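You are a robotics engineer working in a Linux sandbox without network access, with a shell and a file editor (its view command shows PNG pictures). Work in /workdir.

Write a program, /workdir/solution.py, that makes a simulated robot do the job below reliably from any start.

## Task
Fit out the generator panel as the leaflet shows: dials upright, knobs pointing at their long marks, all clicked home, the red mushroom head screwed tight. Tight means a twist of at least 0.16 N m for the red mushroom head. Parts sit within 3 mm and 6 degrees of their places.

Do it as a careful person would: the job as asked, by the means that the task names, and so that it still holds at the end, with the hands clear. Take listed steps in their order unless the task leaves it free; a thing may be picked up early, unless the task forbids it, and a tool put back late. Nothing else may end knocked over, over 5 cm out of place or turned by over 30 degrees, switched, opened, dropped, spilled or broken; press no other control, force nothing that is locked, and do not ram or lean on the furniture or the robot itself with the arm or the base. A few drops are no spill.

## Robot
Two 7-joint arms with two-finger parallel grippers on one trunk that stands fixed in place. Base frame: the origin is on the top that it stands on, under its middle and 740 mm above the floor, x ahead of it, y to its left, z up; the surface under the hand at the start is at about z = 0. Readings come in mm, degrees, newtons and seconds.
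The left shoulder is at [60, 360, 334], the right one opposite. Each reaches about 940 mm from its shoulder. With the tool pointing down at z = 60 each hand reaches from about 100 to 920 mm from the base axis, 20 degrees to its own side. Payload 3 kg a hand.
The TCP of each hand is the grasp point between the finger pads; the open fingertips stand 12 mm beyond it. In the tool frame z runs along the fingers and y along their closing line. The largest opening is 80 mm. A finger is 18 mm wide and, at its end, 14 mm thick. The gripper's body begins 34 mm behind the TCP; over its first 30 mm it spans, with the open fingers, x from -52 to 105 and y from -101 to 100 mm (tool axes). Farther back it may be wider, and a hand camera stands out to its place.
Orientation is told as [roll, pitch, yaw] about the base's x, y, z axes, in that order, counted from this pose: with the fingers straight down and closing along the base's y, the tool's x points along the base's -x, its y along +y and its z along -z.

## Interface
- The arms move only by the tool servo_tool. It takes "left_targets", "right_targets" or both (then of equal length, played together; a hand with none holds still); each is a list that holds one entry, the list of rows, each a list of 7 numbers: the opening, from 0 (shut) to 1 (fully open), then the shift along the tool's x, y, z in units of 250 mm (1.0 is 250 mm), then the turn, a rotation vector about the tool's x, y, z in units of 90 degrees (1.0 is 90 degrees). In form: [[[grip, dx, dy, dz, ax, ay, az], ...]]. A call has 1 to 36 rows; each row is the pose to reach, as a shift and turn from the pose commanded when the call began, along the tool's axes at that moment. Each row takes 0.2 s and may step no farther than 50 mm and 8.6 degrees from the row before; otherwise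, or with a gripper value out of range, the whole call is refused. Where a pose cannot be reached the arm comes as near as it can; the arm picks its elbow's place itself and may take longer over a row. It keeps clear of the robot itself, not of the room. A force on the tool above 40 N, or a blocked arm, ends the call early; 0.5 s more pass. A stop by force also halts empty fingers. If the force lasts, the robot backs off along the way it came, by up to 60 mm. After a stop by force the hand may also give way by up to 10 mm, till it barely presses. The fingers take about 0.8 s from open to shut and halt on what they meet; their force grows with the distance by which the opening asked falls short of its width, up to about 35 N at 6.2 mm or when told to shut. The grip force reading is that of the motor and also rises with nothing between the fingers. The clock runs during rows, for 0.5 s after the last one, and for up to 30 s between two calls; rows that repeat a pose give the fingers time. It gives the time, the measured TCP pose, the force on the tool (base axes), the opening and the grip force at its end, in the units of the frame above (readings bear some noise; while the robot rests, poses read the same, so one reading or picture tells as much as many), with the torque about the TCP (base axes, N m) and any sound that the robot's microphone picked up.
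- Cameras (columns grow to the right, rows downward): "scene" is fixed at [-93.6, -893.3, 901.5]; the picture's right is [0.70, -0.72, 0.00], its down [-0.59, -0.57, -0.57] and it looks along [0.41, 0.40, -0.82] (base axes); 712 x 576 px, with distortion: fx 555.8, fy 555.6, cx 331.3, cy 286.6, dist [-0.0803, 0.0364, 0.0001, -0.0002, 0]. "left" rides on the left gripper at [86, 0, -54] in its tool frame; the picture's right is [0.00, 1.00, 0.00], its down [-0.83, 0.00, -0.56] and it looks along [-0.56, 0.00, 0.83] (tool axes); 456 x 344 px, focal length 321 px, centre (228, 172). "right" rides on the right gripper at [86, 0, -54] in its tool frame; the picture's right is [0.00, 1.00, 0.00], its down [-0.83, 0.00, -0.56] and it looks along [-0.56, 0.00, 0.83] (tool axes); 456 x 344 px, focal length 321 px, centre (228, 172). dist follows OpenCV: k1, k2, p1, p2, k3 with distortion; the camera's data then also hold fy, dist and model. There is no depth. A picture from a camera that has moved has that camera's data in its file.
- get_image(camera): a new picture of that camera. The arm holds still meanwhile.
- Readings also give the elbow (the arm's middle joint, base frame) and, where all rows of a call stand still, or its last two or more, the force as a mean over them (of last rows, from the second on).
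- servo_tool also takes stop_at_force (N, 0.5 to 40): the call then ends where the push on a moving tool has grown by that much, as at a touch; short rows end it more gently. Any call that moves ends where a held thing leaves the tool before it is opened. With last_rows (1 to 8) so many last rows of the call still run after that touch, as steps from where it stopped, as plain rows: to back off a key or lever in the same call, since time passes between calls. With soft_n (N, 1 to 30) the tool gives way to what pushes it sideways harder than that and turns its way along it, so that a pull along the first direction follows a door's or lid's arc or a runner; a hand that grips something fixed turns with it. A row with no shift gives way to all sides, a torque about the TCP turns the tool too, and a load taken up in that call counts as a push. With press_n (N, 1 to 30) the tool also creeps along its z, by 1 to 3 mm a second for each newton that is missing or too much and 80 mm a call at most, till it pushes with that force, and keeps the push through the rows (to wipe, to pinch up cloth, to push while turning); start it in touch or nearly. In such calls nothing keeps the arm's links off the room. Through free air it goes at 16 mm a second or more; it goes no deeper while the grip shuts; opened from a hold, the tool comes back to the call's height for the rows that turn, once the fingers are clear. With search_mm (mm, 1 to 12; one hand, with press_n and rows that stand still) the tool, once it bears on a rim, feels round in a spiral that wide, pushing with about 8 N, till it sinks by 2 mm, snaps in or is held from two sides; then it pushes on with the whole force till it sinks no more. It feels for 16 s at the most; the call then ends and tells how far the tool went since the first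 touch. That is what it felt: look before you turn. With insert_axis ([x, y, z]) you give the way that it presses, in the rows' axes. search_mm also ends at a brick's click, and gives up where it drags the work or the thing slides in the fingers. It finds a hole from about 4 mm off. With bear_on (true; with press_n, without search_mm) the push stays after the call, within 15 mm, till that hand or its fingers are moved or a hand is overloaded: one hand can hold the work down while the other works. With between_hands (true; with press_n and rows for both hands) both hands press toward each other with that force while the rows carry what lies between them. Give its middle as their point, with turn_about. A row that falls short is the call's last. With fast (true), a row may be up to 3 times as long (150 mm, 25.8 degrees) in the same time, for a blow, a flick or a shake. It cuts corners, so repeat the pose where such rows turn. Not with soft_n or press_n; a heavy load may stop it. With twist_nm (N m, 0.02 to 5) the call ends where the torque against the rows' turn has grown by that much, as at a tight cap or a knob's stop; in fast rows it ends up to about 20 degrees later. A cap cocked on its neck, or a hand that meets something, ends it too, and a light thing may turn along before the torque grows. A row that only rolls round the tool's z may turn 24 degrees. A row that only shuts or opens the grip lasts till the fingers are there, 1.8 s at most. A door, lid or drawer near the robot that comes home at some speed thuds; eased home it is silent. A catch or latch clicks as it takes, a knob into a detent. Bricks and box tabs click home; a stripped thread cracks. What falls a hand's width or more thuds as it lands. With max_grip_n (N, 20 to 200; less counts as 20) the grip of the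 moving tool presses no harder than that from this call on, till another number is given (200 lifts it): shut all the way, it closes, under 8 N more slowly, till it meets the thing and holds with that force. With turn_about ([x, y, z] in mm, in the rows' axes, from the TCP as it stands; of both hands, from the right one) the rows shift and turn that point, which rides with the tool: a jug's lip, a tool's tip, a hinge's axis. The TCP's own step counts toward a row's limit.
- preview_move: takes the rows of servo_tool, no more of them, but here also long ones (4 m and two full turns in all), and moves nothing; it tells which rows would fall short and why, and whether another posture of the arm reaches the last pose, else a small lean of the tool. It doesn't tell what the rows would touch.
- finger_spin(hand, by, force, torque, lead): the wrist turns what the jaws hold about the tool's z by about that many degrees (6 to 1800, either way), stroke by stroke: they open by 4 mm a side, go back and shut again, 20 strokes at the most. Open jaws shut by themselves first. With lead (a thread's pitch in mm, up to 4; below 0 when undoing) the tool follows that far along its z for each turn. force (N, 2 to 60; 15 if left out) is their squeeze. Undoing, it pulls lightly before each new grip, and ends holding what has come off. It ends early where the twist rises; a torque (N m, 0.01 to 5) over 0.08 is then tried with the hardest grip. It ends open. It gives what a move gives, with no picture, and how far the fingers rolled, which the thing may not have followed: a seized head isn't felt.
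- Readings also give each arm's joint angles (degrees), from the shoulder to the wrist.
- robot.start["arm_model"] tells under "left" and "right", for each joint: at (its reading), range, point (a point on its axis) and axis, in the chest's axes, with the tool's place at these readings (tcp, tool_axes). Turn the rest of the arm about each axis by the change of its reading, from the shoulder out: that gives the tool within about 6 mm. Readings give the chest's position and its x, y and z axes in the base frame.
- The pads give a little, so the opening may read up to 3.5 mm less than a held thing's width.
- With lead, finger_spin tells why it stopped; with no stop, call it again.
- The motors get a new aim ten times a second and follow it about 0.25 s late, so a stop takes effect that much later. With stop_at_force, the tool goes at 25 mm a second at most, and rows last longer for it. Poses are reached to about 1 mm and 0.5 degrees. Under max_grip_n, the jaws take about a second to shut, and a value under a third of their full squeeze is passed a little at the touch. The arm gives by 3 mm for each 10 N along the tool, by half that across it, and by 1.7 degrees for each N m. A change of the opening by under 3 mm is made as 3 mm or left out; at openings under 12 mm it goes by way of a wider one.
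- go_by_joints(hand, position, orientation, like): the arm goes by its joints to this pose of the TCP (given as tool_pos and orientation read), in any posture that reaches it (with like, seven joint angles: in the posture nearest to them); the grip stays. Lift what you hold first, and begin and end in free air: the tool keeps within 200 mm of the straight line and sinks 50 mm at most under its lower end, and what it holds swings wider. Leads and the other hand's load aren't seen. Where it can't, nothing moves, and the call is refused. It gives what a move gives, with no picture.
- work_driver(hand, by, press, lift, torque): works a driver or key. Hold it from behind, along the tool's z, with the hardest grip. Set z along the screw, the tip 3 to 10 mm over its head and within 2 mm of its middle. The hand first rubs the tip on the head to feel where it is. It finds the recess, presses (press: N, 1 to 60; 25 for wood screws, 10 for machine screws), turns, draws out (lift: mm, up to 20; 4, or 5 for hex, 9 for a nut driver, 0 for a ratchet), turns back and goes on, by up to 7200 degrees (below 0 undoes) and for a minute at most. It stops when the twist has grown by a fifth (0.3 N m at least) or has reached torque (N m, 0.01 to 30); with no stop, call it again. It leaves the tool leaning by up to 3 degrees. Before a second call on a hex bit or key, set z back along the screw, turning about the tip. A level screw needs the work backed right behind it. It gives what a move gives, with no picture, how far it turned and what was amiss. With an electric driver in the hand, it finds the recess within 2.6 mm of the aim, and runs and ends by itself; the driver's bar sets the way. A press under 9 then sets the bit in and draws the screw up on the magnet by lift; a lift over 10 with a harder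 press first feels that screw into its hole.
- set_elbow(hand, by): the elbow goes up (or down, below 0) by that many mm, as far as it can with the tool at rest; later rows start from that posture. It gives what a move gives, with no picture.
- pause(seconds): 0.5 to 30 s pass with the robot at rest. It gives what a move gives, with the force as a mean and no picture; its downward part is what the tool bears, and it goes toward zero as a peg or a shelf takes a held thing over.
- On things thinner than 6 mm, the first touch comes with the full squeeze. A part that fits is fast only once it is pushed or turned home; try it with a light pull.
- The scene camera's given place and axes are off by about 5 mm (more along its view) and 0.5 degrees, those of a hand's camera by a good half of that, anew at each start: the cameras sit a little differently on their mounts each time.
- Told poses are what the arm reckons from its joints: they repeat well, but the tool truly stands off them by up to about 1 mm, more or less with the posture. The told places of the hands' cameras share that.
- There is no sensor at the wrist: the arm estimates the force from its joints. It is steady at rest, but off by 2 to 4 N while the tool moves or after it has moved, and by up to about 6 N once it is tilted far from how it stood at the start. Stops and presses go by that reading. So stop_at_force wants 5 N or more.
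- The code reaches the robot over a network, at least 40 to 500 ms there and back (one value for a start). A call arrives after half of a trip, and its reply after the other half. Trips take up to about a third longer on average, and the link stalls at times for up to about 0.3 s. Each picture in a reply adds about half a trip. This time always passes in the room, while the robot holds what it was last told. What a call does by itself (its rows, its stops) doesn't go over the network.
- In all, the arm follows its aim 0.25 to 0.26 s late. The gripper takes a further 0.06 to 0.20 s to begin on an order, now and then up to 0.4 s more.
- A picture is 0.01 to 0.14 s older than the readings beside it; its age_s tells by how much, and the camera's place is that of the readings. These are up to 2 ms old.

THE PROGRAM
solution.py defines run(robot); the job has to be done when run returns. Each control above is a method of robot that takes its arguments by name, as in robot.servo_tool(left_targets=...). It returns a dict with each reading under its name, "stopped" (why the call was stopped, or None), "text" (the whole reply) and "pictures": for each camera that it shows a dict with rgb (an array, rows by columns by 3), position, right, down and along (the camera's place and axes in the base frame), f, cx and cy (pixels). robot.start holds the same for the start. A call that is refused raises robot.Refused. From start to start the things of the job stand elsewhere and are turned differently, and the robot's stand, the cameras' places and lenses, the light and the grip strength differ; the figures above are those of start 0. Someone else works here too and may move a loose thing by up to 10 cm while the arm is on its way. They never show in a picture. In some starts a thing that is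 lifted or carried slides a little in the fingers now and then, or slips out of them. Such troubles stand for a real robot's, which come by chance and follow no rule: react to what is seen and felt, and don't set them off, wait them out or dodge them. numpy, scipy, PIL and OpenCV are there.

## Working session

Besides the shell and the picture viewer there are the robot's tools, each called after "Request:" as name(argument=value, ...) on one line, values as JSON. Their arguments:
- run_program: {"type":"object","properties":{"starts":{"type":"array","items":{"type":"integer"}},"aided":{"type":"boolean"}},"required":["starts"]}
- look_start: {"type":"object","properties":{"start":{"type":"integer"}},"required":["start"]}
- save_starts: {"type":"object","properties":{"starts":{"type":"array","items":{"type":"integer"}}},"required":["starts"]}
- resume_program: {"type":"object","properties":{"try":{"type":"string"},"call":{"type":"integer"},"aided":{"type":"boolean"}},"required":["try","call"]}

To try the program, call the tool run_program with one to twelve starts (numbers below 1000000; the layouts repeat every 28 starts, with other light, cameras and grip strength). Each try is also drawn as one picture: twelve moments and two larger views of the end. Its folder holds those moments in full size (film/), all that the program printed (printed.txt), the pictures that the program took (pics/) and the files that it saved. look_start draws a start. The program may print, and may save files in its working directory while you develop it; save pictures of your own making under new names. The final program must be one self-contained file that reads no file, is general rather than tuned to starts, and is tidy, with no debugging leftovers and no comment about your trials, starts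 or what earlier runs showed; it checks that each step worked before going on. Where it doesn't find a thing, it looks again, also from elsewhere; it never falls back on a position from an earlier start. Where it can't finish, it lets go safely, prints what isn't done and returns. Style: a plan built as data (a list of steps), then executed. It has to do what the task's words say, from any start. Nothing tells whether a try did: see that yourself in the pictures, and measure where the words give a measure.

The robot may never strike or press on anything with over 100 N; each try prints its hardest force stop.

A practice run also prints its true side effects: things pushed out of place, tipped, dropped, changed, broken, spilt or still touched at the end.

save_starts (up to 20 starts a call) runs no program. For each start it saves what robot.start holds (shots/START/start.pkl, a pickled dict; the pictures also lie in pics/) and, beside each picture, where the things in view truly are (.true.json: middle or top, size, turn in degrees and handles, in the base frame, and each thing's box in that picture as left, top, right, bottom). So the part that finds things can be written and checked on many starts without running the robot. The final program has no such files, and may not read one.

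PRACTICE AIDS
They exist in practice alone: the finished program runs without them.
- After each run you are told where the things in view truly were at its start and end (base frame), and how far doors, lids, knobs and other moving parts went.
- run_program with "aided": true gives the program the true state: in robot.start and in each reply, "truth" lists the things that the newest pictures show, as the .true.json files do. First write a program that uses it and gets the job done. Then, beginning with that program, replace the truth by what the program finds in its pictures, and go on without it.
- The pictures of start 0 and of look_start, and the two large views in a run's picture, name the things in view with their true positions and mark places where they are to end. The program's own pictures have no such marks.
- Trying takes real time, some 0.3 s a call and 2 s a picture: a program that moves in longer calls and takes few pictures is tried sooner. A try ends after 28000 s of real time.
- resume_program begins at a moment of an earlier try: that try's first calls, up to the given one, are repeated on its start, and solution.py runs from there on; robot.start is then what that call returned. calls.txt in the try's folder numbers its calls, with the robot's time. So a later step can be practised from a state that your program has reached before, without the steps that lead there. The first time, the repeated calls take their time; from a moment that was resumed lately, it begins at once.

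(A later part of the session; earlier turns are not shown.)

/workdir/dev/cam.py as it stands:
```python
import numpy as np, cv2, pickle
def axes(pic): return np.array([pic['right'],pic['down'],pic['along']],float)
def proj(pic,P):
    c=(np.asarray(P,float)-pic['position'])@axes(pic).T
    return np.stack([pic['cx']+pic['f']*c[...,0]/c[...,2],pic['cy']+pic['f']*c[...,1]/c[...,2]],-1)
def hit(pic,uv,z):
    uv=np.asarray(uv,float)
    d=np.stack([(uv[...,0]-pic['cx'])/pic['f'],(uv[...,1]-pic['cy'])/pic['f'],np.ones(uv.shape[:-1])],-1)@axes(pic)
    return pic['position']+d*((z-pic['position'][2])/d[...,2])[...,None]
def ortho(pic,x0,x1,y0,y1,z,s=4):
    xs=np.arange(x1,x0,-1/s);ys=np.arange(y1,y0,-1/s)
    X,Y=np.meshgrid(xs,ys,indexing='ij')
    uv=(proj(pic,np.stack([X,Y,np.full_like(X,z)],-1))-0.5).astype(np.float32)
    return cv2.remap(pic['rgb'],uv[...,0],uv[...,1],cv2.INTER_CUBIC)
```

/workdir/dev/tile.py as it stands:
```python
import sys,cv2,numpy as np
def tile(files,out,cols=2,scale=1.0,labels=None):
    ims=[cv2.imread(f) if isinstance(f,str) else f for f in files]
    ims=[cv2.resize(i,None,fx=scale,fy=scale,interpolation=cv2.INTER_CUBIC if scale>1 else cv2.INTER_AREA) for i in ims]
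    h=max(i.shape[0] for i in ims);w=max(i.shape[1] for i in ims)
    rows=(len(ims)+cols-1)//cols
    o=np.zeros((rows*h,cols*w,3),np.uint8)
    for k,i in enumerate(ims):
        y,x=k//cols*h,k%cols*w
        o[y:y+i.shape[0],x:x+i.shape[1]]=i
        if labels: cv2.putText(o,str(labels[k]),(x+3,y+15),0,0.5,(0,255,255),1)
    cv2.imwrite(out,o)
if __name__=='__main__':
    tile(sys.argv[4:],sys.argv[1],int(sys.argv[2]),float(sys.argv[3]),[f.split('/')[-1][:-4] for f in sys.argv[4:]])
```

View /workdir/view/a.png

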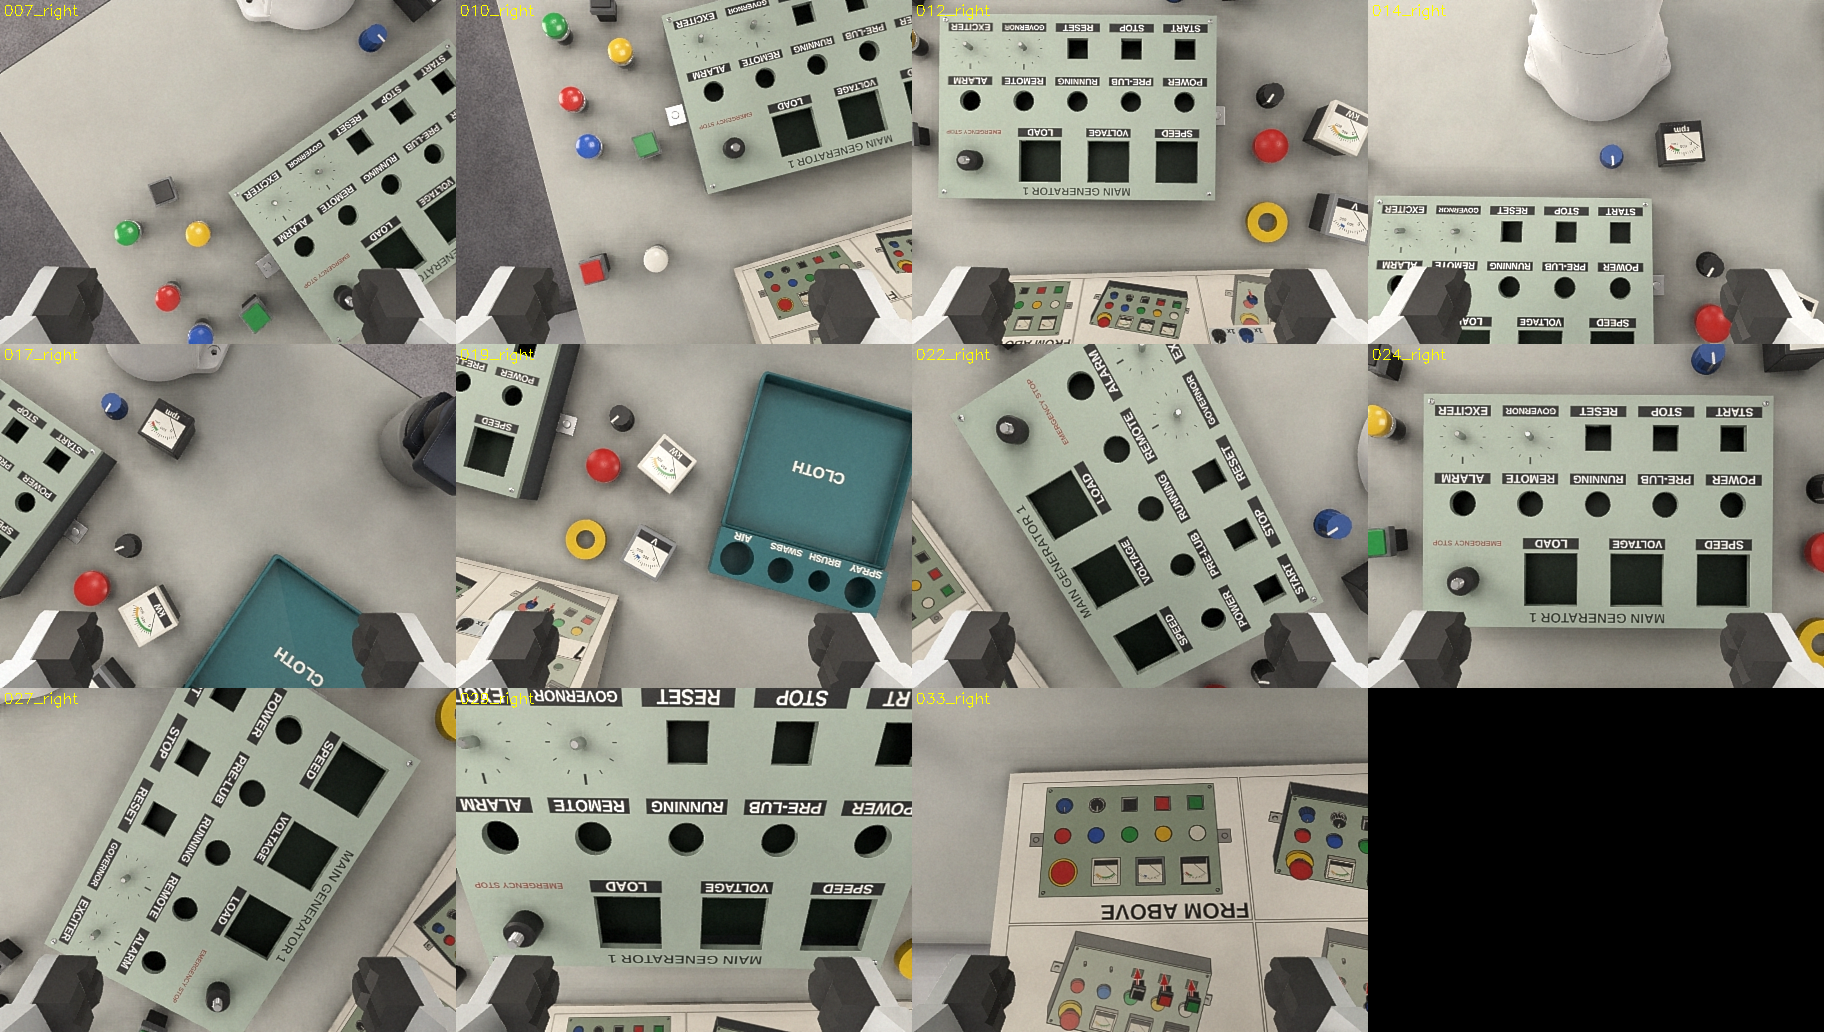

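View /workdir/runs/008_start12/film.png

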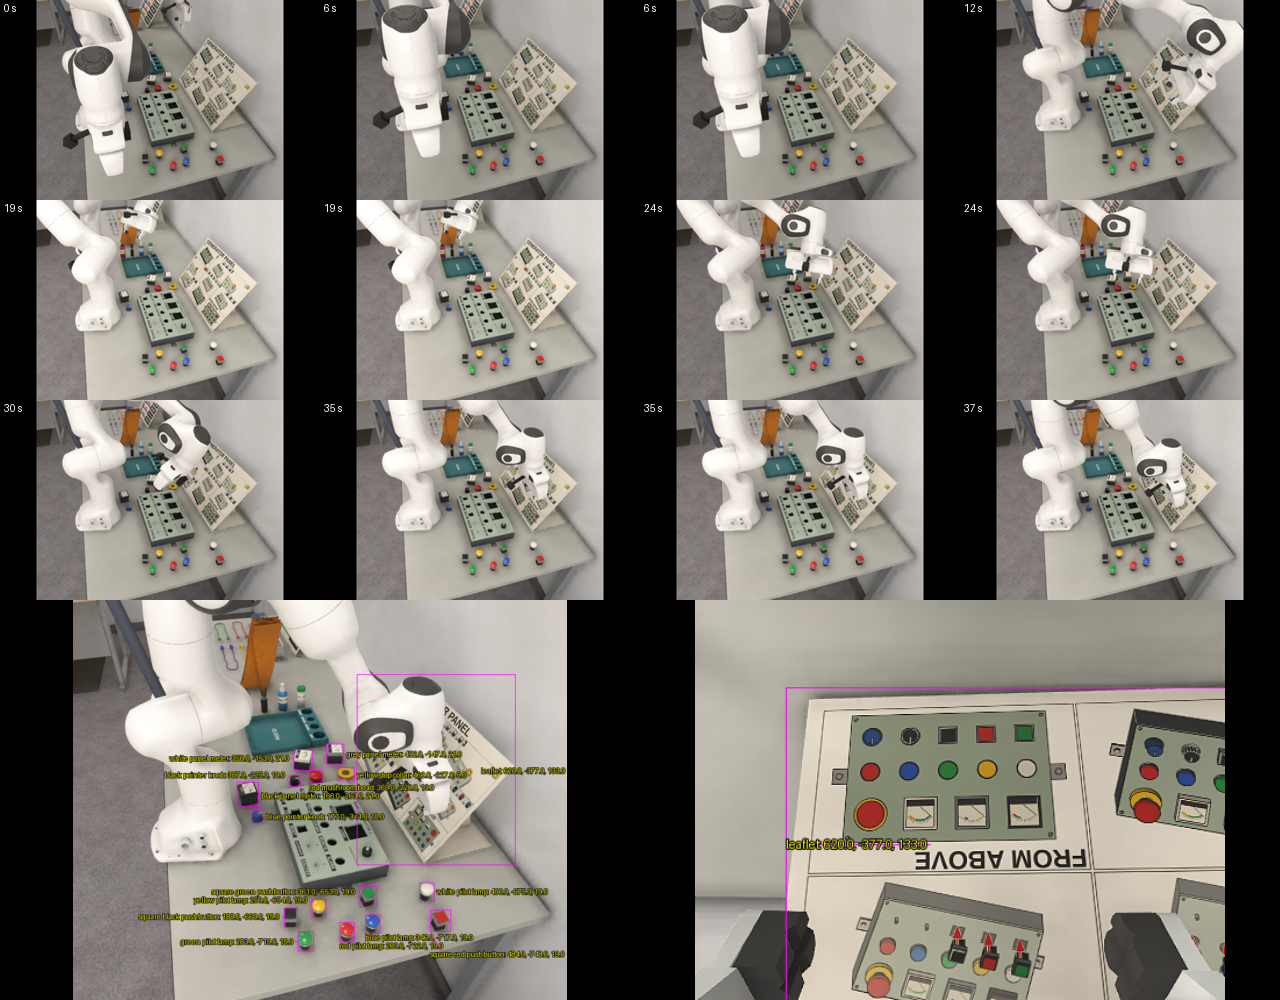

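Request:
run_program(starts=[0,1,2,3,4,5,6,7,9,10,11,13], aided=true)

```text
start 0: the program ran to its end; ended at 40 s after 26 calls; force stops 0; side effects: none; picture: runs/009_start0/film.png
truly, at the start (base frame, mm): yellow stop collar middle [492.0, -219.0, 5.0], turned -105.0 degrees; grey panel meter middle [439.0, -137.0, 21.0], turned -98.0 degrees; white panel meter middle [291.0, -152.0, 21.0], turned -71.0 degrees; white pilot lamp middle [349.0, -707.0, 19.0], turned -86.0 degrees; yellow pilot lamp middle [241.0, -669.0, 19.0], turned -97.0 degrees; green pilot lamp middle [171.0, -692.0, 19.0], turned -118.0 degrees; blue pilot lamp middle [419.0, -644.0, 19.0], turned -97.0 degrees; red pilot lamp middle [297.0, -696.0, 19.0], turned -79.0 degrees; square green pushbutton middle [362.0, -642.0, 19.0], turned -62.0 degrees; square red pushbutton middle [410.0, -721.0, 19.0], turned -80.0 degrees; square black pushbutton middle [167.0, -641.0, 19.0], turned -92.0 degrees; black pointer knob middle [298.0, -246.0, 10.0], turned -76.0 degrees; blue pointer knob middle [183.0, -294.0, 10.0], turned -86.0 degrees; red mushroom head middle [363.0, -208.0, 13.0], turned -97.0 degrees; leaflet middle [556.0, -543.0, 133.0], turned -89.0 degrees; teal caddy middle [333.0, 25.0, 14.0], turned -90.0 degrees
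truly, at the end (base frame, mm): yellow stop collar middle [492.0, -219.0, 5.0], turned -105.0 degrees; grey panel meter middle [439.0, -137.0, 21.0], turned -98.0 degrees; white panel meter middle [291.0, -152.0, 21.0], turned -71.0 degrees; white pilot lamp middle [349.0, -707.0, 19.0], turned -86.0 degrees; yellow pilot lamp middle [241.0, -669.0, 19.0], turned -97.0 degrees; green pilot lamp middle [171.0, -692.0, 19.0], turned -118.0 degrees; blue pilot lamp middle [419.0, -644.0, 19.0], turned -97.0 degrees; red pilot lamp middle [297.0, -696.0, 19.0], turned -79.0 degrees; square green pushbutton middle [362.0, -642.0, 19.0], turned -62.0 degrees; square red pushbutton middle [410.0, -721.0, 19.0], turned -80.0 degrees; square black pushbutton middle [167.0, -641.0, 19.0], turned -92.0 degrees; black pointer knob middle [298.0, -246.0, 10.0], turned -76.0 degrees; blue pointer knob middle [183.0, -294.0, 10.0], turned -86.0 degrees; red mushroom head middle [363.0, -208.0, 13.0], turned -97.0 degrees; leaflet middle [556.0, -543.0, 133.0], turned -89.0 degrees; swab tube middle [433.0, 180.0, 40.0], turned -90.0 degrees

start 1: the program ran to its end; ended at 33 s after 26 calls; force stops 0; side effects: none; picture: runs/009_start1/film.png
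truly, at the start (base frame, mm): yellow stop collar middle [423.0, -148.0, 5.0], turned -76.0 degrees; black panel meter middle [188.0, -56.0, 21.0], turned -83.0 degrees; grey panel meter middle [455.0, -31.0, 21.0], turned -86.0 degrees; white panel meter middle [292.0, -60.0, 21.0], turned -76.0 degrees; white pilot lamp middle [368.0, -622.0, 19.0], turned -105.0 degrees; yellow pilot lamp middle [176.0, -455.0, 19.0], turned -76.0 degrees; green pilot lamp middle [243.0, -592.0, 19.0], turned -77.0 degrees; blue pilot lamp middle [418.0, -582.0, 19.0], turned -104.0 degrees; red pilot lamp middle [300.0, -643.0, 19.0], turned -91.0 degrees; square green pushbutton middle [346.0, -571.0, 19.0], turned -105.0 degrees; square red pushbutton middle [421.0, -652.0, 19.0], turned -76.0 degrees; square black pushbutton middle [178.0, -509.0, 19.0], turned -53.0 degrees; black pointer knob middle [168.0, -144.0, 10.0], turned -125.0 degrees; blue pointer knob middle [116.0, -229.0, 10.0], turned -65.0 degrees; red mushroom head middle [358.0, -106.0, 13.0], turned -89.0 degrees; leaflet middle [584.0, -394.0, 133.0], turned -89.0 degrees
truly, at the end (base frame, mm): yellow stop collar middle [423.0, -148.0, 5.0], turned -76.0 degrees; black panel meter middle [188.0, -56.0, 21.0], turned -83.0 degrees; grey panel meter middle [455.0, -31.0, 21.0], turned -86.0 degrees; white panel meter middle [292.0, -60.0, 21.0], turned -76.0 degrees; white pilot lamp middle [368.0, -622.0, 19.0], turned -105.0 degrees; yellow pilot lamp middle [176.0, -455.0, 19.0], turned -76.0 degrees; green pilot lamp middle [243.0, -592.0, 19.0], turned -77.0 degrees; blue pilot lamp middle [418.0, -582.0, 19.0], turned -104.0 degrees; red pilot lamp middle [300.0, -643.0, 19.0], turned -91.0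 degrees; square green pushbutton middle [346.0, -571.0, 19.0], turned -105.0 degrees; square red pushbutton middle [421.0, -652.0, 19.0], turned -76.0 degrees; square black pushbutton middle [178.0, -509.0, 19.0], turned -53.0 degrees; black pointer knob middle [168.0, -144.0, 10.0], turned -125.0 degrees; blue pointer knob middle [116.0, -229.0, 10.0], turned -65.0 degrees; red mushroom head middle [358.0, -106.0, 13.0], turned -89.0 degrees; leaflet middle [584.0, -394.0, 133.0], turned -89.0 degrees

start 2: the program ran to its end; ended at 38 s after 26 calls; force stops 0; side effects: none; picture: runs/009_start2/film.png
truly, at the start (base frame, mm): yellow stop collar middle [445.0, -238.0, 5.0], turned -82.0 degrees; black panel meter middle [163.0, -199.0, 21.0], turned -67.0 degrees; grey panel meter middle [437.0, -168.0, 21.0], turned -85.0 degrees; white panel meter middle [313.0, -154.0, 21.0], turned -74.0 degrees; white pilot lamp middle [350.0, -708.0, 19.0], turned -98.0 degrees; yellow pilot lamp middle [289.0, -678.0, 19.0], turned -99.0 degrees; green pilot lamp middle [202.0, -727.0, 19.0], turned -121.0 degrees; blue pilot lamp middle [401.0, -629.0, 19.0], turned -95.0 degrees; red pilot lamp middle [277.0, -740.0, 19.0], turned -97.0 degrees; square green pushbutton middle [478.0, -620.0, 19.0], turned -56.0 degrees; square red pushbutton middle [458.0, -723.0, 19.0], turned -89.0 degrees; square black pushbutton middle [184.0, -623.0, 19.0], turned -115.0 degrees; black pointer knob middle [322.0, -247.0, 10.0], turned -73.0 degrees; blue pointer knob middle [159.0, -266.0, 10.0], turned -116.0 degrees; red mushroom head middle [377.0, -250.0, 13.0], turned -86.0 degrees; leaflet middle [588.0, -325.0, 133.0], turned -89.0 degrees
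truly, at the end (base frame, mm): yellow stop collar middle [445.0, -238.0, 5.0], turned -82.0 degrees; black panel meter middle [163.0, -199.0, 21.0], turned -67.0 degrees; grey panel meter middle [437.0, -168.0, 21.0], turned -85.0 degrees; white panel meter middle [313.0, -154.0, 21.0], turned -74.0 degrees; white pilot lamp middle [350.0, -708.0, 19.0], turned -98.0 degrees; yellow pilot lamp middle [289.0, -678.0, 19.0], turned -99.0 degrees; green pilot lamp middle [202.0, -727.0, 19.0], turned -121.0 degrees; blue pilot lamp middle [401.0, -629.0, 19.0], turned -95.0 degrees; red pilot lamp middle [277.0, -740.0, 19.0], turned -97.0 degrees; square green pushbutton middle [478.0, -620.0, 19.0], turned -56.0 degrees; square red pushbutton middle [458.0, -723.0, 19.0], turned -89.0 degrees; square black pushbutton middle [184.0, -623.0, 19.0], turned -115.0 degrees; black pointer knob middle [322.0, -247.0, 10.0], turned -73.0 degrees; blue pointer knob middle [159.0, -266.0, 10.0], turned -116.0 degrees; red mushroom head middle [377.0, -250.0, 13.0], turned -86.0 degrees; leaflet middle [588.0, -325.0, 133.0], turned -89.0 degrees

start 3: the program ran to its end; ended at 36 s after 26 calls; force stops 0; side effects: none; picture: runs/009_start3/film.png
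truly, at the start (base frame, mm): yellow stop collar middle [433.0, -156.0, 5.0], turned -101.0 degrees; black panel meter middle [118.0, -129.0, 21.0], turned -82.0 degrees; grey panel meter middle [516.0, -98.0, 21.0], turned -104.0 degrees; white panel meter middle [397.0, -66.0, 21.0], turned -92.0 degrees; white pilot lamp middle [459.0, -503.0, 19.0], turned -104.0 degrees; yellow pilot lamp middle [264.0, -546.0, 19.0], turned -85.0 degrees; green pilot lamp middle [187.0, -631.0, 19.0], turned -97.0 degrees; blue pilot lamp middle [463.0, -563.0, 19.0], turned -105.0 degrees; red pilot lamp middle [262.0, -599.0, 19.0], turned -118.0 degrees; square green pushbutton middle [370.0, -576.0, 19.0], turned -81.0 degrees; square red pushbutton middle [413.0, -636.0, 19.0], turned -79.0 degrees; square black pushbutton middle [173.0, -508.0, 19.0], turned -109.0 degrees; black pointer knob middle [185.0, -216.0, 10.0], turned -78.0 degrees; blue pointer knob middle [317.0, -71.0, 10.0], turned -70.0 degrees; red mushroom head middle [354.0, -135.0, 13.0], turned -101.0 degrees; teal caddy middle [333.0, 125.0, 14.0], turned -90.0 degrees
truly, at the end (base frame, mm): yellow stop collar middle [433.0, -156.0, 5.0], turned -101.0 degrees; black panel meter middle [118.0, -129.0, 21.0], turned -82.0 degrees; grey panel meter middle [516.0, -98.0, 21.0], turned -104.0 degrees; white panel meter middle [397.0, -66.0, 21.0], turned -92.0 degrees; white pilot lamp middle [459.0, -503.0, 19.0], turned -104.0 degrees; yellow pilot lamp middle [264.0, -546.0, 19.0], turned -85.0 degrees; green pilot lamp middle [187.0, -631.0, 19.0], turned -97.0 degrees; blue pilot lamp middle [463.0, -563.0, 19.0], turned -105.0 degrees; red pilot lamp middle [262.0, -599.0, 19.0], turned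 -118.0 degrees; square green pushbutton middle [370.0, -576.0, 19.0], turned -81.0 degrees; square red pushbutton middle [413.0, -636.0, 19.0], turned -79.0 degrees; square black pushbutton middle [173.0, -508.0, 19.0], turned -109.0 degrees; black pointer knob middle [185.0, -216.0, 10.0], turned -78.0 degrees; blue pointer knob middle [317.0, -71.0, 10.0], turned -70.0 degrees; red mushroom head middle [354.0, -135.0, 13.0], turned -101.0 degrees; leaflet middle [601.0, -384.0, 133.0], turned -87.0 degrees

start 4: the program ran to its end; ended at 37 s after 26 calls; force stops 0; side effects: none; picture: runs/009_start4/film.png
truly, at the start (base frame, mm): yellow stop collar middle [441.0, -115.0, 5.0], turned -103.0 degrees; grey panel meter middle [427.0, -40.0, 21.0], turned -100.0 degrees; white panel meter middle [331.0, -62.0, 21.0], turned -108.0 degrees; white pilot lamp middle [357.0, -607.0, 19.0], turned -75.0 degrees; yellow pilot lamp middle [280.0, -532.0, 19.0], turned -87.0 degrees; green pilot lamp middle [179.0, -621.0, 19.0], turned -69.0 degrees; blue pilot lamp middle [462.0, -563.0, 19.0], turned -120.0 degrees; red pilot lamp middle [274.0, -580.0, 19.0], turned -81.0 degrees; square green pushbutton middle [349.0, -554.0, 19.0], turned -78.0 degrees; square red pushbutton middle [462.0, -627.0, 19.0], turned -104.0 degrees; square black pushbutton middle [178.0, -452.0, 19.0], turned -82.0 degrees; black pointer knob middle [200.0, -208.0, 10.0], turned -117.0 degrees; blue pointer knob middle [308.0, -135.0, 10.0], turned -56.0 degrees; red mushroom head middle [367.0, -138.0, 13.0], turned -96.0 degrees; leaflet middle [613.0, -376.0, 133.0], turned -86.0 degrees; teal caddy middle [333.0, 125.0, 14.0], turned -90.0 degrees
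truly, at the end (base frame, mm): yellow stop collar middle [441.0, -115.0, 5.0], turned -103.0 degrees; grey panel meter middle [427.0, -40.0, 21.0], turned -100.0 degrees; white panel meter middle [331.0, -62.0, 21.0], turned -108.0 degrees; white pilot lamp middle [357.0, -607.0, 19.0], turned -75.0 degrees; yellow pilot lamp middle [280.0, -532.0, 19.0], turned -87.0 degrees; green pilot lamp middle [179.0, -621.0, 19.0], turned -69.0 degrees; blue pilot lamp middle [462.0, -563.0, 19.0], turned -120.0 degrees; red pilot lamp middle [274.0, -580.0, 19.0], turned -81.0 degrees; square green pushbutton middle [349.0, -554.0, 19.0], turned -78.0 degrees; square red pushbutton middle [462.0, -627.0, 19.0], turned -104.0 degrees; square black pushbutton middle [178.0, -452.0, 19.0], turned -82.0 degrees; black pointer knob middle [200.0, -208.0, 10.0], turned -117.0 degrees; blue pointer knob middle [308.0, -135.0, 10.0], turned -56.0 degrees; red mushroom head middle [367.0, -138.0, 13.0], turned -96.0 degrees; leaflet middle [613.0, -376.0, 133.0], turned -86.0 degrees; swab tube middle [433.0, 280.0, 40.0], turned -90.0 degrees

start 5: the program ran to its end; ended at 29 s after 26 calls; force stops 0; side effects: none; picture: runs/009_start5/film.png
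truly, at the start (base frame, mm): yellow stop collar middle [487.0, -153.0, 5.0], turned -104.0 degrees; black panel meter middle [133.0, -83.0, 21.0], turned -65.0 degrees; grey panel meter middle [493.0, -67.0, 21.0], turned -103.0 degrees; white panel meter middle [385.0, -52.0, 21.0], turned -105.0 degrees; white pilot lamp middle [362.0, -657.0, 19.0], turned -88.0 degrees; yellow pilot lamp middle [201.0, -490.0, 19.0], turned -69.0 degrees; green pilot lamp middle [287.0, -549.0, 19.0], turned -100.0 degrees; blue pilot lamp middle [468.0, -594.0, 19.0], turned -91.0 degrees; red pilot lamp middle [417.0, -538.0, 19.0], turned -91.0 degrees; square green pushbutton middle [348.0, -554.0, 19.0], turned -87.0 degrees; square red pushbutton middle [470.0, -545.0, 19.0], turned -123.0 degrees; square black pushbutton middle [141.0, -529.0, 19.0], turned -94.0 degrees; black pointer knob middle [168.0, -232.0, 10.0], turned -58.0 degrees; blue pointer knob middle [294.0, -79.0, 10.0], turned -99.0 degrees; red mushroom head middle [370.0, -139.0, 13.0], turned -96.0 degrees; teal caddy middle [333.0, 125.0, 14.0], turned -90.0 degrees
truly, at the end (base frame, mm): yellow stop collar middle [487.0, -153.0, 5.0], turned -104.0 degrees; black panel meter middle [133.0, -83.0, 21.0], turned -65.0 degrees; grey panel meter middle [493.0, -67.0, 21.0], turned -103.0 degrees; white panel meter middle [385.0, -52.0, 21.0], turned -105.0 degrees; white pilot lamp middle [362.0, -657.0, 19.0], turned -88.0 degrees; yellow pilot lamp middle [201.0, -490.0, 19.0], turned -69.0 degrees; green pilot lamp middle [287.0, -549.0, 19.0], turned -100.0 degrees; blue pilot lamp middle [468.0, -594.0, 19.0], turned -91.0 degrees; red pilot lamp middle [417.0, -538.0, 19.0], turned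 -91.0 degrees; square green pushbutton middle [348.0, -554.0, 19.0], turned -87.0 degrees; square red pushbutton middle [470.0, -545.0, 19.0], turned -123.0 degrees; square black pushbutton middle [141.0, -529.0, 19.0], turned -94.0 degrees; black pointer knob middle [168.0, -232.0, 10.0], turned -58.0 degrees; blue pointer knob middle [294.0, -79.0, 10.0], turned -99.0 degrees; red mushroom head middle [370.0, -139.0, 13.0], turned -96.0 degrees; leaflet middle [613.0, -429.0, 133.0], turned -88.0 degrees

start 6: the program ran to its end; ended at 41 s after 26 calls; force stops 0; side effects: none; picture: runs/009_start6/film.png
truly, at the start (base frame, mm): yellow stop collar middle [446.0, -126.0, 5.0], turned -89.0 degrees; black panel meter middle [165.0, -61.0, 21.0], turned -59.0 degrees; grey panel meter middle [446.0, -41.0, 21.0], turned -94.0 degrees; white panel meter middle [306.0, -39.0, 21.0], turned -95.0 degrees; white pilot lamp middle [241.0, -575.0, 19.0], turned -96.0 degrees; yellow pilot lamp middle [311.0, -569.0, 19.0], turned -97.0 degrees; green pilot lamp middle [207.0, -629.0, 19.0], turned -94.0 degrees; blue pilot lamp middle [461.0, -584.0, 19.0], turned -59.0 degrees; red pilot lamp middle [292.0, -620.0, 19.0], turned -122.0 degrees; square green pushbutton middle [358.0, -570.0, 19.0], turned -86.0 degrees; square red pushbutton middle [445.0, -651.0, 19.0], turned -112.0 degrees; square black pushbutton middle [143.0, -488.0, 19.0], turned -98.0 degrees; black pointer knob middle [167.0, -239.0, 10.0], turned -117.0 degrees; blue pointer knob middle [156.0, -148.0, 10.0], turned -106.0 degrees; red mushroom head middle [357.0, -127.0, 13.0], turned -87.0 degrees; leaflet middle [598.0, -304.0, 133.0], turned -94.0 degrees
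truly, at the end (base frame, mm): yellow stop collar middle [446.0, -126.0, 5.0], turned -89.0 degrees; black panel meter middle [165.0, -61.0, 21.0], turned -59.0 degrees; grey panel meter middle [446.0, -41.0, 21.0], turned -94.0 degrees; white panel meter middle [306.0, -39.0, 21.0], turned -95.0 degrees; white pilot lamp middle [241.0, -575.0, 19.0], turned -96.0 degrees; yellow pilot lamp middle [311.0, -569.0, 19.0], turned -97.0 degrees; green pilot lamp middle [207.0, -629.0, 19.0], turned -94.0 degrees; blue pilot lamp middle [461.0, -584.0, 19.0], turned -59.0 degrees; red pilot lamp middle [292.0, -620.0, 19.0], turned -122.0 degrees; square green pushbutton middle [358.0, -570.0, 19.0], turned -86.0 degrees; square red pushbutton middle [445.0, -651.0, 19.0], turned -112.0 degrees; square black pushbutton middle [143.0, -488.0, 19.0], turned -98.0 degrees; black pointer knob middle [167.0, -239.0, 10.0], turned -117.0 degrees; blue pointer knob middle [156.0, -148.0, 10.0], turned -106.0 degrees; red mushroom head middle [357.0, -127.0, 13.0], turned -87.0 degrees; leaflet middle [598.0, -304.0, 133.0], turned -94.0 degrees

start 7: the program ran to its end; ended at 32 s after 26 calls; force stops 0; side effects: none; picture: runs/009_start7/film.png
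truly, at the start (base frame, mm): yellow stop collar middle [441.0, -235.0, 5.0], turned -89.0 degrees; black panel meter middle [188.0, -168.0, 21.0], turned -74.0 degrees; grey panel meter middle [437.0, -141.0, 21.0], turned -107.0 degrees; white panel meter middle [263.0, -146.0, 21.0], turned -100.0 degrees; white pilot lamp middle [351.0, -705.0, 19.0], turned -125.0 degrees; yellow pilot lamp middle [290.0, -667.0, 19.0], turned -90.0 degrees; green pilot lamp middle [243.0, -662.0, 19.0], turned -105.0 degrees; blue pilot lamp middle [422.0, -710.0, 19.0], turned -93.0 degrees; square green pushbutton middle [374.0, -651.0, 19.0], turned -86.0 degrees; square red pushbutton middle [526.0, -665.0, 19.0], turned -92.0 degrees; black pointer knob middle [321.0, -217.0, 10.0], turned -96.0 degrees; blue pointer knob middle [170.0, -253.0, 10.0], turned -126.0 degrees; red mushroom head middle [380.0, -242.0, 13.0], turned -88.0 degrees; teal caddy middle [333.0, 25.0, 14.0], turned -90.0 degrees; leaflet middle [582.0, -344.0, 133.0], turned -89.0 degrees; swab tube middle [433.0, 180.0, 40.0], turned -90.0 degrees
truly, at the end (base frame, mm): yellow stop collar middle [441.0, -235.0, 5.0], turned -89.0 degrees; black panel meter middle [188.0, -168.0, 21.0], turned -74.0 degrees; grey panel meter middle [437.0, -141.0, 21.0], turned -107.0 degrees; white panel meter middle [263.0, -146.0, 21.0], turned -100.0 degrees; white pilot lamp middle [351.0, -705.0, 19.0], turned -125.0 degrees; blue pilot lamp middle [422.0, -710.0, 19.0], turned -93.0 degrees; square green pushbutton middle [374.0, -651.0, 19.0], turned -86.0 degrees; square red pushbutton middle [526.0, -665.0, 19.0], turned -92.0 degrees; black pointer knob middle [321.0, -217.0, 10.0], turned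 -96.0 degrees; blue pointer knob middle [170.0, -253.0, 10.0], turned -126.0 degrees; red mushroom head middle [380.0, -242.0, 13.0], turned -88.0 degrees; leaflet middle [582.0, -344.0, 133.0], turned -89.0 degrees; swab tube middle [433.0, 180.0, 40.0], turned -90.0 degrees

start 9: the program ran to its end; ended at 32 s after 26 calls; force stops 0; side effects: none; picture: runs/009_start9/film.png
truly, at the start (base frame, mm): yellow stop collar middle [480.0, -139.0, 5.0], turned -72.0 degrees; black panel meter middle [120.0, -93.0, 21.0], turned -110.0 degrees; grey panel meter middle [416.0, -45.0, 21.0], turned -83.0 degrees; white panel meter middle [236.0, -60.0, 21.0], turned -77.0 degrees; white pilot lamp middle [372.0, -616.0, 19.0], turned -103.0 degrees; yellow pilot lamp middle [266.0, -579.0, 19.0], turned -89.0 degrees; green pilot lamp middle [189.0, -641.0, 19.0], turned -117.0 degrees; blue pilot lamp middle [419.0, -542.0, 19.0], turned -90.0 degrees; red pilot lamp middle [165.0, -502.0, 19.0], turned -86.0 degrees; square green pushbutton middle [354.0, -549.0, 19.0], turned -79.0 degrees; square red pushbutton middle [423.0, -646.0, 19.0], turned -77.0 degrees; square black pushbutton middle [212.0, -578.0, 19.0], turned -92.0 degrees; black pointer knob middle [194.0, -246.0, 10.0], turned -102.0 degrees; blue pointer knob middle [205.0, -135.0, 10.0], turned -119.0 degrees; red mushroom head middle [354.0, -136.0, 13.0], turned -92.0 degrees; leaflet middle [592.0, -445.0, 133.0], turned -95.0 degrees
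truly, at the end (base frame, mm): yellow stop collar middle [480.0, -139.0, 5.0], turned -72.0 degrees; black panel meter middle [120.0, -93.0, 21.0], turned -110.0 degrees; grey panel meter middle [416.0, -45.0, 21.0], turned -83.0 degrees; white panel meter middle [236.0, -60.0, 21.0], turned -77.0 degrees; white pilot lamp middle [372.0, -616.0, 19.0], turned -103.0 degrees; yellow pilot lamp middle [266.0, -579.0, 19.0], turned -89.0 degrees; green pilot lamp middle [189.0, -641.0, 19.0], turned -117.0 degrees; blue pilot lamp middle [419.0, -542.0, 19.0], turned -90.0 degrees; red pilot lamp middle [165.0, -502.0, 19.0], turned -86.0 degrees; square green pushbutton middle [354.0, -549.0, 19.0], turned -79.0 degrees; square red pushbutton middle [423.0, -646.0, 19.0], turned -77.0 degrees; square black pushbutton middle [212.0, -578.0, 19.0], turned -92.0 degrees; black pointer knob middle [194.0, -246.0, 10.0], turned -102.0 degrees; blue pointer knob middle [205.0, -135.0, 10.0], turned -119.0 degrees; red mushroom head middle [354.0, -136.0, 13.0], turned -92.0 degrees; leaflet middle [592.0, -445.0, 133.0], turned -95.0 degrees

start 10: the program ran to its end; ended at 32 s after 26 calls; force stops 0; side effects: none; picture: runs/009_start10/film.png
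truly, at the start (base frame, mm): yellow stop collar middle [444.0, -257.0, 5.0], turned -83.0 degrees; black panel meter middle [221.0, -145.0, 21.0], turned -104.0 degrees; grey panel meter middle [435.0, -169.0, 21.0], turned -76.0 degrees; white panel meter middle [313.0, -147.0, 21.0], turned -86.0 degrees; white pilot lamp middle [358.0, -728.0, 19.0], turned -97.0 degrees; yellow pilot lamp middle [259.0, -634.0, 19.0], turned -97.0 degrees; green pilot lamp middle [232.0, -747.0, 19.0], turned -102.0 degrees; blue pilot lamp middle [473.0, -667.0, 19.0], turned -82.0 degrees; red pilot lamp middle [267.0, -697.0, 19.0], turned -82.0 degrees; square green pushbutton middle [344.0, -674.0, 19.0], turned -85.0 degrees; square red pushbutton middle [414.0, -740.0, 19.0], turned -59.0 degrees; square black pushbutton middle [197.0, -650.0, 19.0], turned -81.0 degrees; black pointer knob middle [292.0, -218.0, 10.0], turned -96.0 degrees; blue pointer knob middle [207.0, -231.0, 10.0], turned -95.0 degrees; red mushroom head middle [351.0, -215.0, 13.0], turned -99.0 degrees; leaflet middle [602.0, -462.0, 133.0], turned -90.0 degrees
truly, at the end (base frame, mm): yellow stop collar middle [444.0, -257.0, 5.0], turned -83.0 degrees; black panel meter middle [221.0, -145.0, 21.0], turned -104.0 degrees; grey panel meter middle [435.0, -169.0, 21.0], turned -76.0 degrees; white panel meter middle [313.0, -147.0, 21.0], turned -86.0 degrees; white pilot lamp middle [358.0, -728.0, 19.0], turned -97.0 degrees; yellow pilot lamp middle [259.0, -634.0, 19.0], turned -97.0 degrees; green pilot lamp middle [232.0, -747.0, 19.0], turned -102.0 degrees; blue pilot lamp middle [473.0, -667.0, 19.0], turned -82.0 degrees; red pilot lamp middle [267.0, -697.0, 19.0], turned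 -82.0 degrees; square green pushbutton middle [344.0, -674.0, 19.0], turned -85.0 degrees; square red pushbutton middle [414.0, -740.0, 19.0], turned -59.0 degrees; square black pushbutton middle [197.0, -650.0, 19.0], turned -81.0 degrees; black pointer knob middle [292.0, -218.0, 10.0], turned -96.0 degrees; blue pointer knob middle [207.0, -231.0, 10.0], turned -95.0 degrees; red mushroom head middle [351.0, -215.0, 13.0], turned -99.0 degrees; leaflet middle [602.0, -462.0, 133.0], turned -90.0 degrees

start 11: the program ran to its end; ended at 32 s after 27 calls; force stops 0; side effects: none; picture: runs/009_start11/film.png
truly, at the start (base frame, mm): yellow stop collar middle [440.0, -256.0, 5.0], turned -87.0 degrees; grey panel meter middle [423.0, -133.0, 21.0], turned -95.0 degrees; white panel meter middle [303.0, -168.0, 21.0], turned -75.0 degrees; white pilot lamp middle [348.0, -741.0, 19.0], turned -78.0 degrees; yellow pilot lamp middle [171.0, -546.0, 19.0], turned -101.0 degrees; green pilot lamp middle [256.0, -640.0, 19.0], turned -58.0 degrees; blue pilot lamp middle [458.0, -697.0, 19.0], turned -92.0 degrees; red pilot lamp middle [281.0, -729.0, 19.0], turned -101.0 degrees; square green pushbutton middle [360.0, -677.0, 19.0], turned -82.0 degrees; square red pushbutton middle [457.0, -748.0, 19.0], turned -98.0 degrees; square black pushbutton middle [169.0, -641.0, 19.0], turned -67.0 degrees; black pointer knob middle [320.0, -241.0, 10.0], turned -95.0 degrees; red mushroom head middle [377.0, -267.0, 13.0], turned -88.0 degrees; swab tube middle [433.0, 180.0, 40.0], turned -90.0 degrees; teal caddy middle [334.0, 25.0, 14.0], turned -90.0 degrees; small spray bottle middle [366.0, 180.0, 50.0], turned -90.0 degrees
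truly, at the end (base frame, mm): grey panel meter middle [423.0, -133.0, 21.0], turned -95.0 degrees; white pilot lamp middle [348.0, -741.0, 19.0], turned -78.0 degrees; yellow pilot lamp middle [171.0, -546.0, 19.0], turned -101.0 degrees; green pilot lamp middle [256.0, -640.0, 19.0], turned -58.0 degrees; blue pilot lamp middle [458.0, -697.0, 19.0], turned -92.0 degrees; red pilot lamp middle [281.0, -729.0, 19.0], turned -101.0 degrees; square green pushbutton middle [360.0, -677.0, 19.0], turned -82.0 degrees; square red pushbutton middle [457.0, -748.0, 19.0], turned -98.0 degrees; square black pushbutton middle [169.0, -641.0, 19.0], turned -67.0 degrees; leaflet middle [603.0, -394.0, 133.0], turned -83.0 degrees; swab tube middle [433.0, 180.0, 40.0], turned -90.0 degrees

start 13: the program ran to its end; ended at 37 s after 27 calls; force stops 0; side effects: none; picture: runs/009_start13/film.png
truly, at the start (base frame, mm): yellow stop collar middle [494.0, -243.0, 5.0], turned -88.0 degrees; black panel meter middle [221.0, -144.0, 21.0], turned -81.0 degrees; grey panel meter middle [446.0, -137.0, 21.0], turned -79.0 degrees; white panel meter middle [319.0, -140.0, 21.0], turned -107.0 degrees; white pilot lamp middle [344.0, -749.0, 19.0], turned -96.0 degrees; yellow pilot lamp middle [247.0, -674.0, 19.0], turned -91.0 degrees; green pilot lamp middle [304.0, -661.0, 19.0], turned -72.0 degrees; blue pilot lamp middle [421.0, -688.0, 19.0], turned -83.0 degrees; red pilot lamp middle [238.0, -720.0, 19.0], turned -83.0 degrees; square green pushbutton middle [358.0, -676.0, 19.0], turned -95.0 degrees; square red pushbutton middle [428.0, -745.0, 19.0], turned -86.0 degrees; square black pushbutton middle [151.0, -535.0, 19.0],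 turned -91.0 degrees; black pointer knob middle [296.0, -212.0, 10.0], turned -123.0 degrees; blue pointer knob middle [191.0, -219.0, 10.0], turned -115.0 degrees; red mushroom head middle [366.0, -240.0, 13.0], turned -97.0 degrees; teal caddy middle [333.0, 25.0, 14.0], turned -90.0 degrees
truly, at the end (base frame, mm): yellow stop collar middle [494.0, -243.0, 5.0], turned -88.0 degrees; black panel meter middle [221.0, -144.0, 21.0], turned -81.0 degrees; grey panel meter middle [446.0, -137.0, 21.0], turned -79.0 degrees; white panel meter middle [319.0, -140.0, 21.0], turned -107.0 degrees; white pilot lamp middle [344.0, -749.0, 19.0], turned -96.0 degrees; yellow pilot lamp middle [247.0, -674.0, 19.0], turned -91.0 degrees; green pilot lamp middle [304.0, -661.0, 19.0], turned -72.0 degrees; blue pilot lamp middle [421.0, -688.0, 19.0], turned -83.0 degrees; red pilot lamp middle [238.0, -720.0, 19.0], turned -83.0 degrees; square green pushbutton middle [358.0, -676.0, 19.0], turned -95.0 degrees; square red pushbutton middle [428.0, -745.0, 19.0], turned -86.0 degrees; black pointer knob middle [296.0, -212.0, 10.0], turned -123.0 degrees; blue pointer knob middle [191.0, -219.0, 10.0], turned -115.0 degrees; red mushroom head middle [366.0, -240.0, 13.0], turned -97.0 degrees; leaflet middle [586.0, -507.0, 133.0], turned -98.0 degrees
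```

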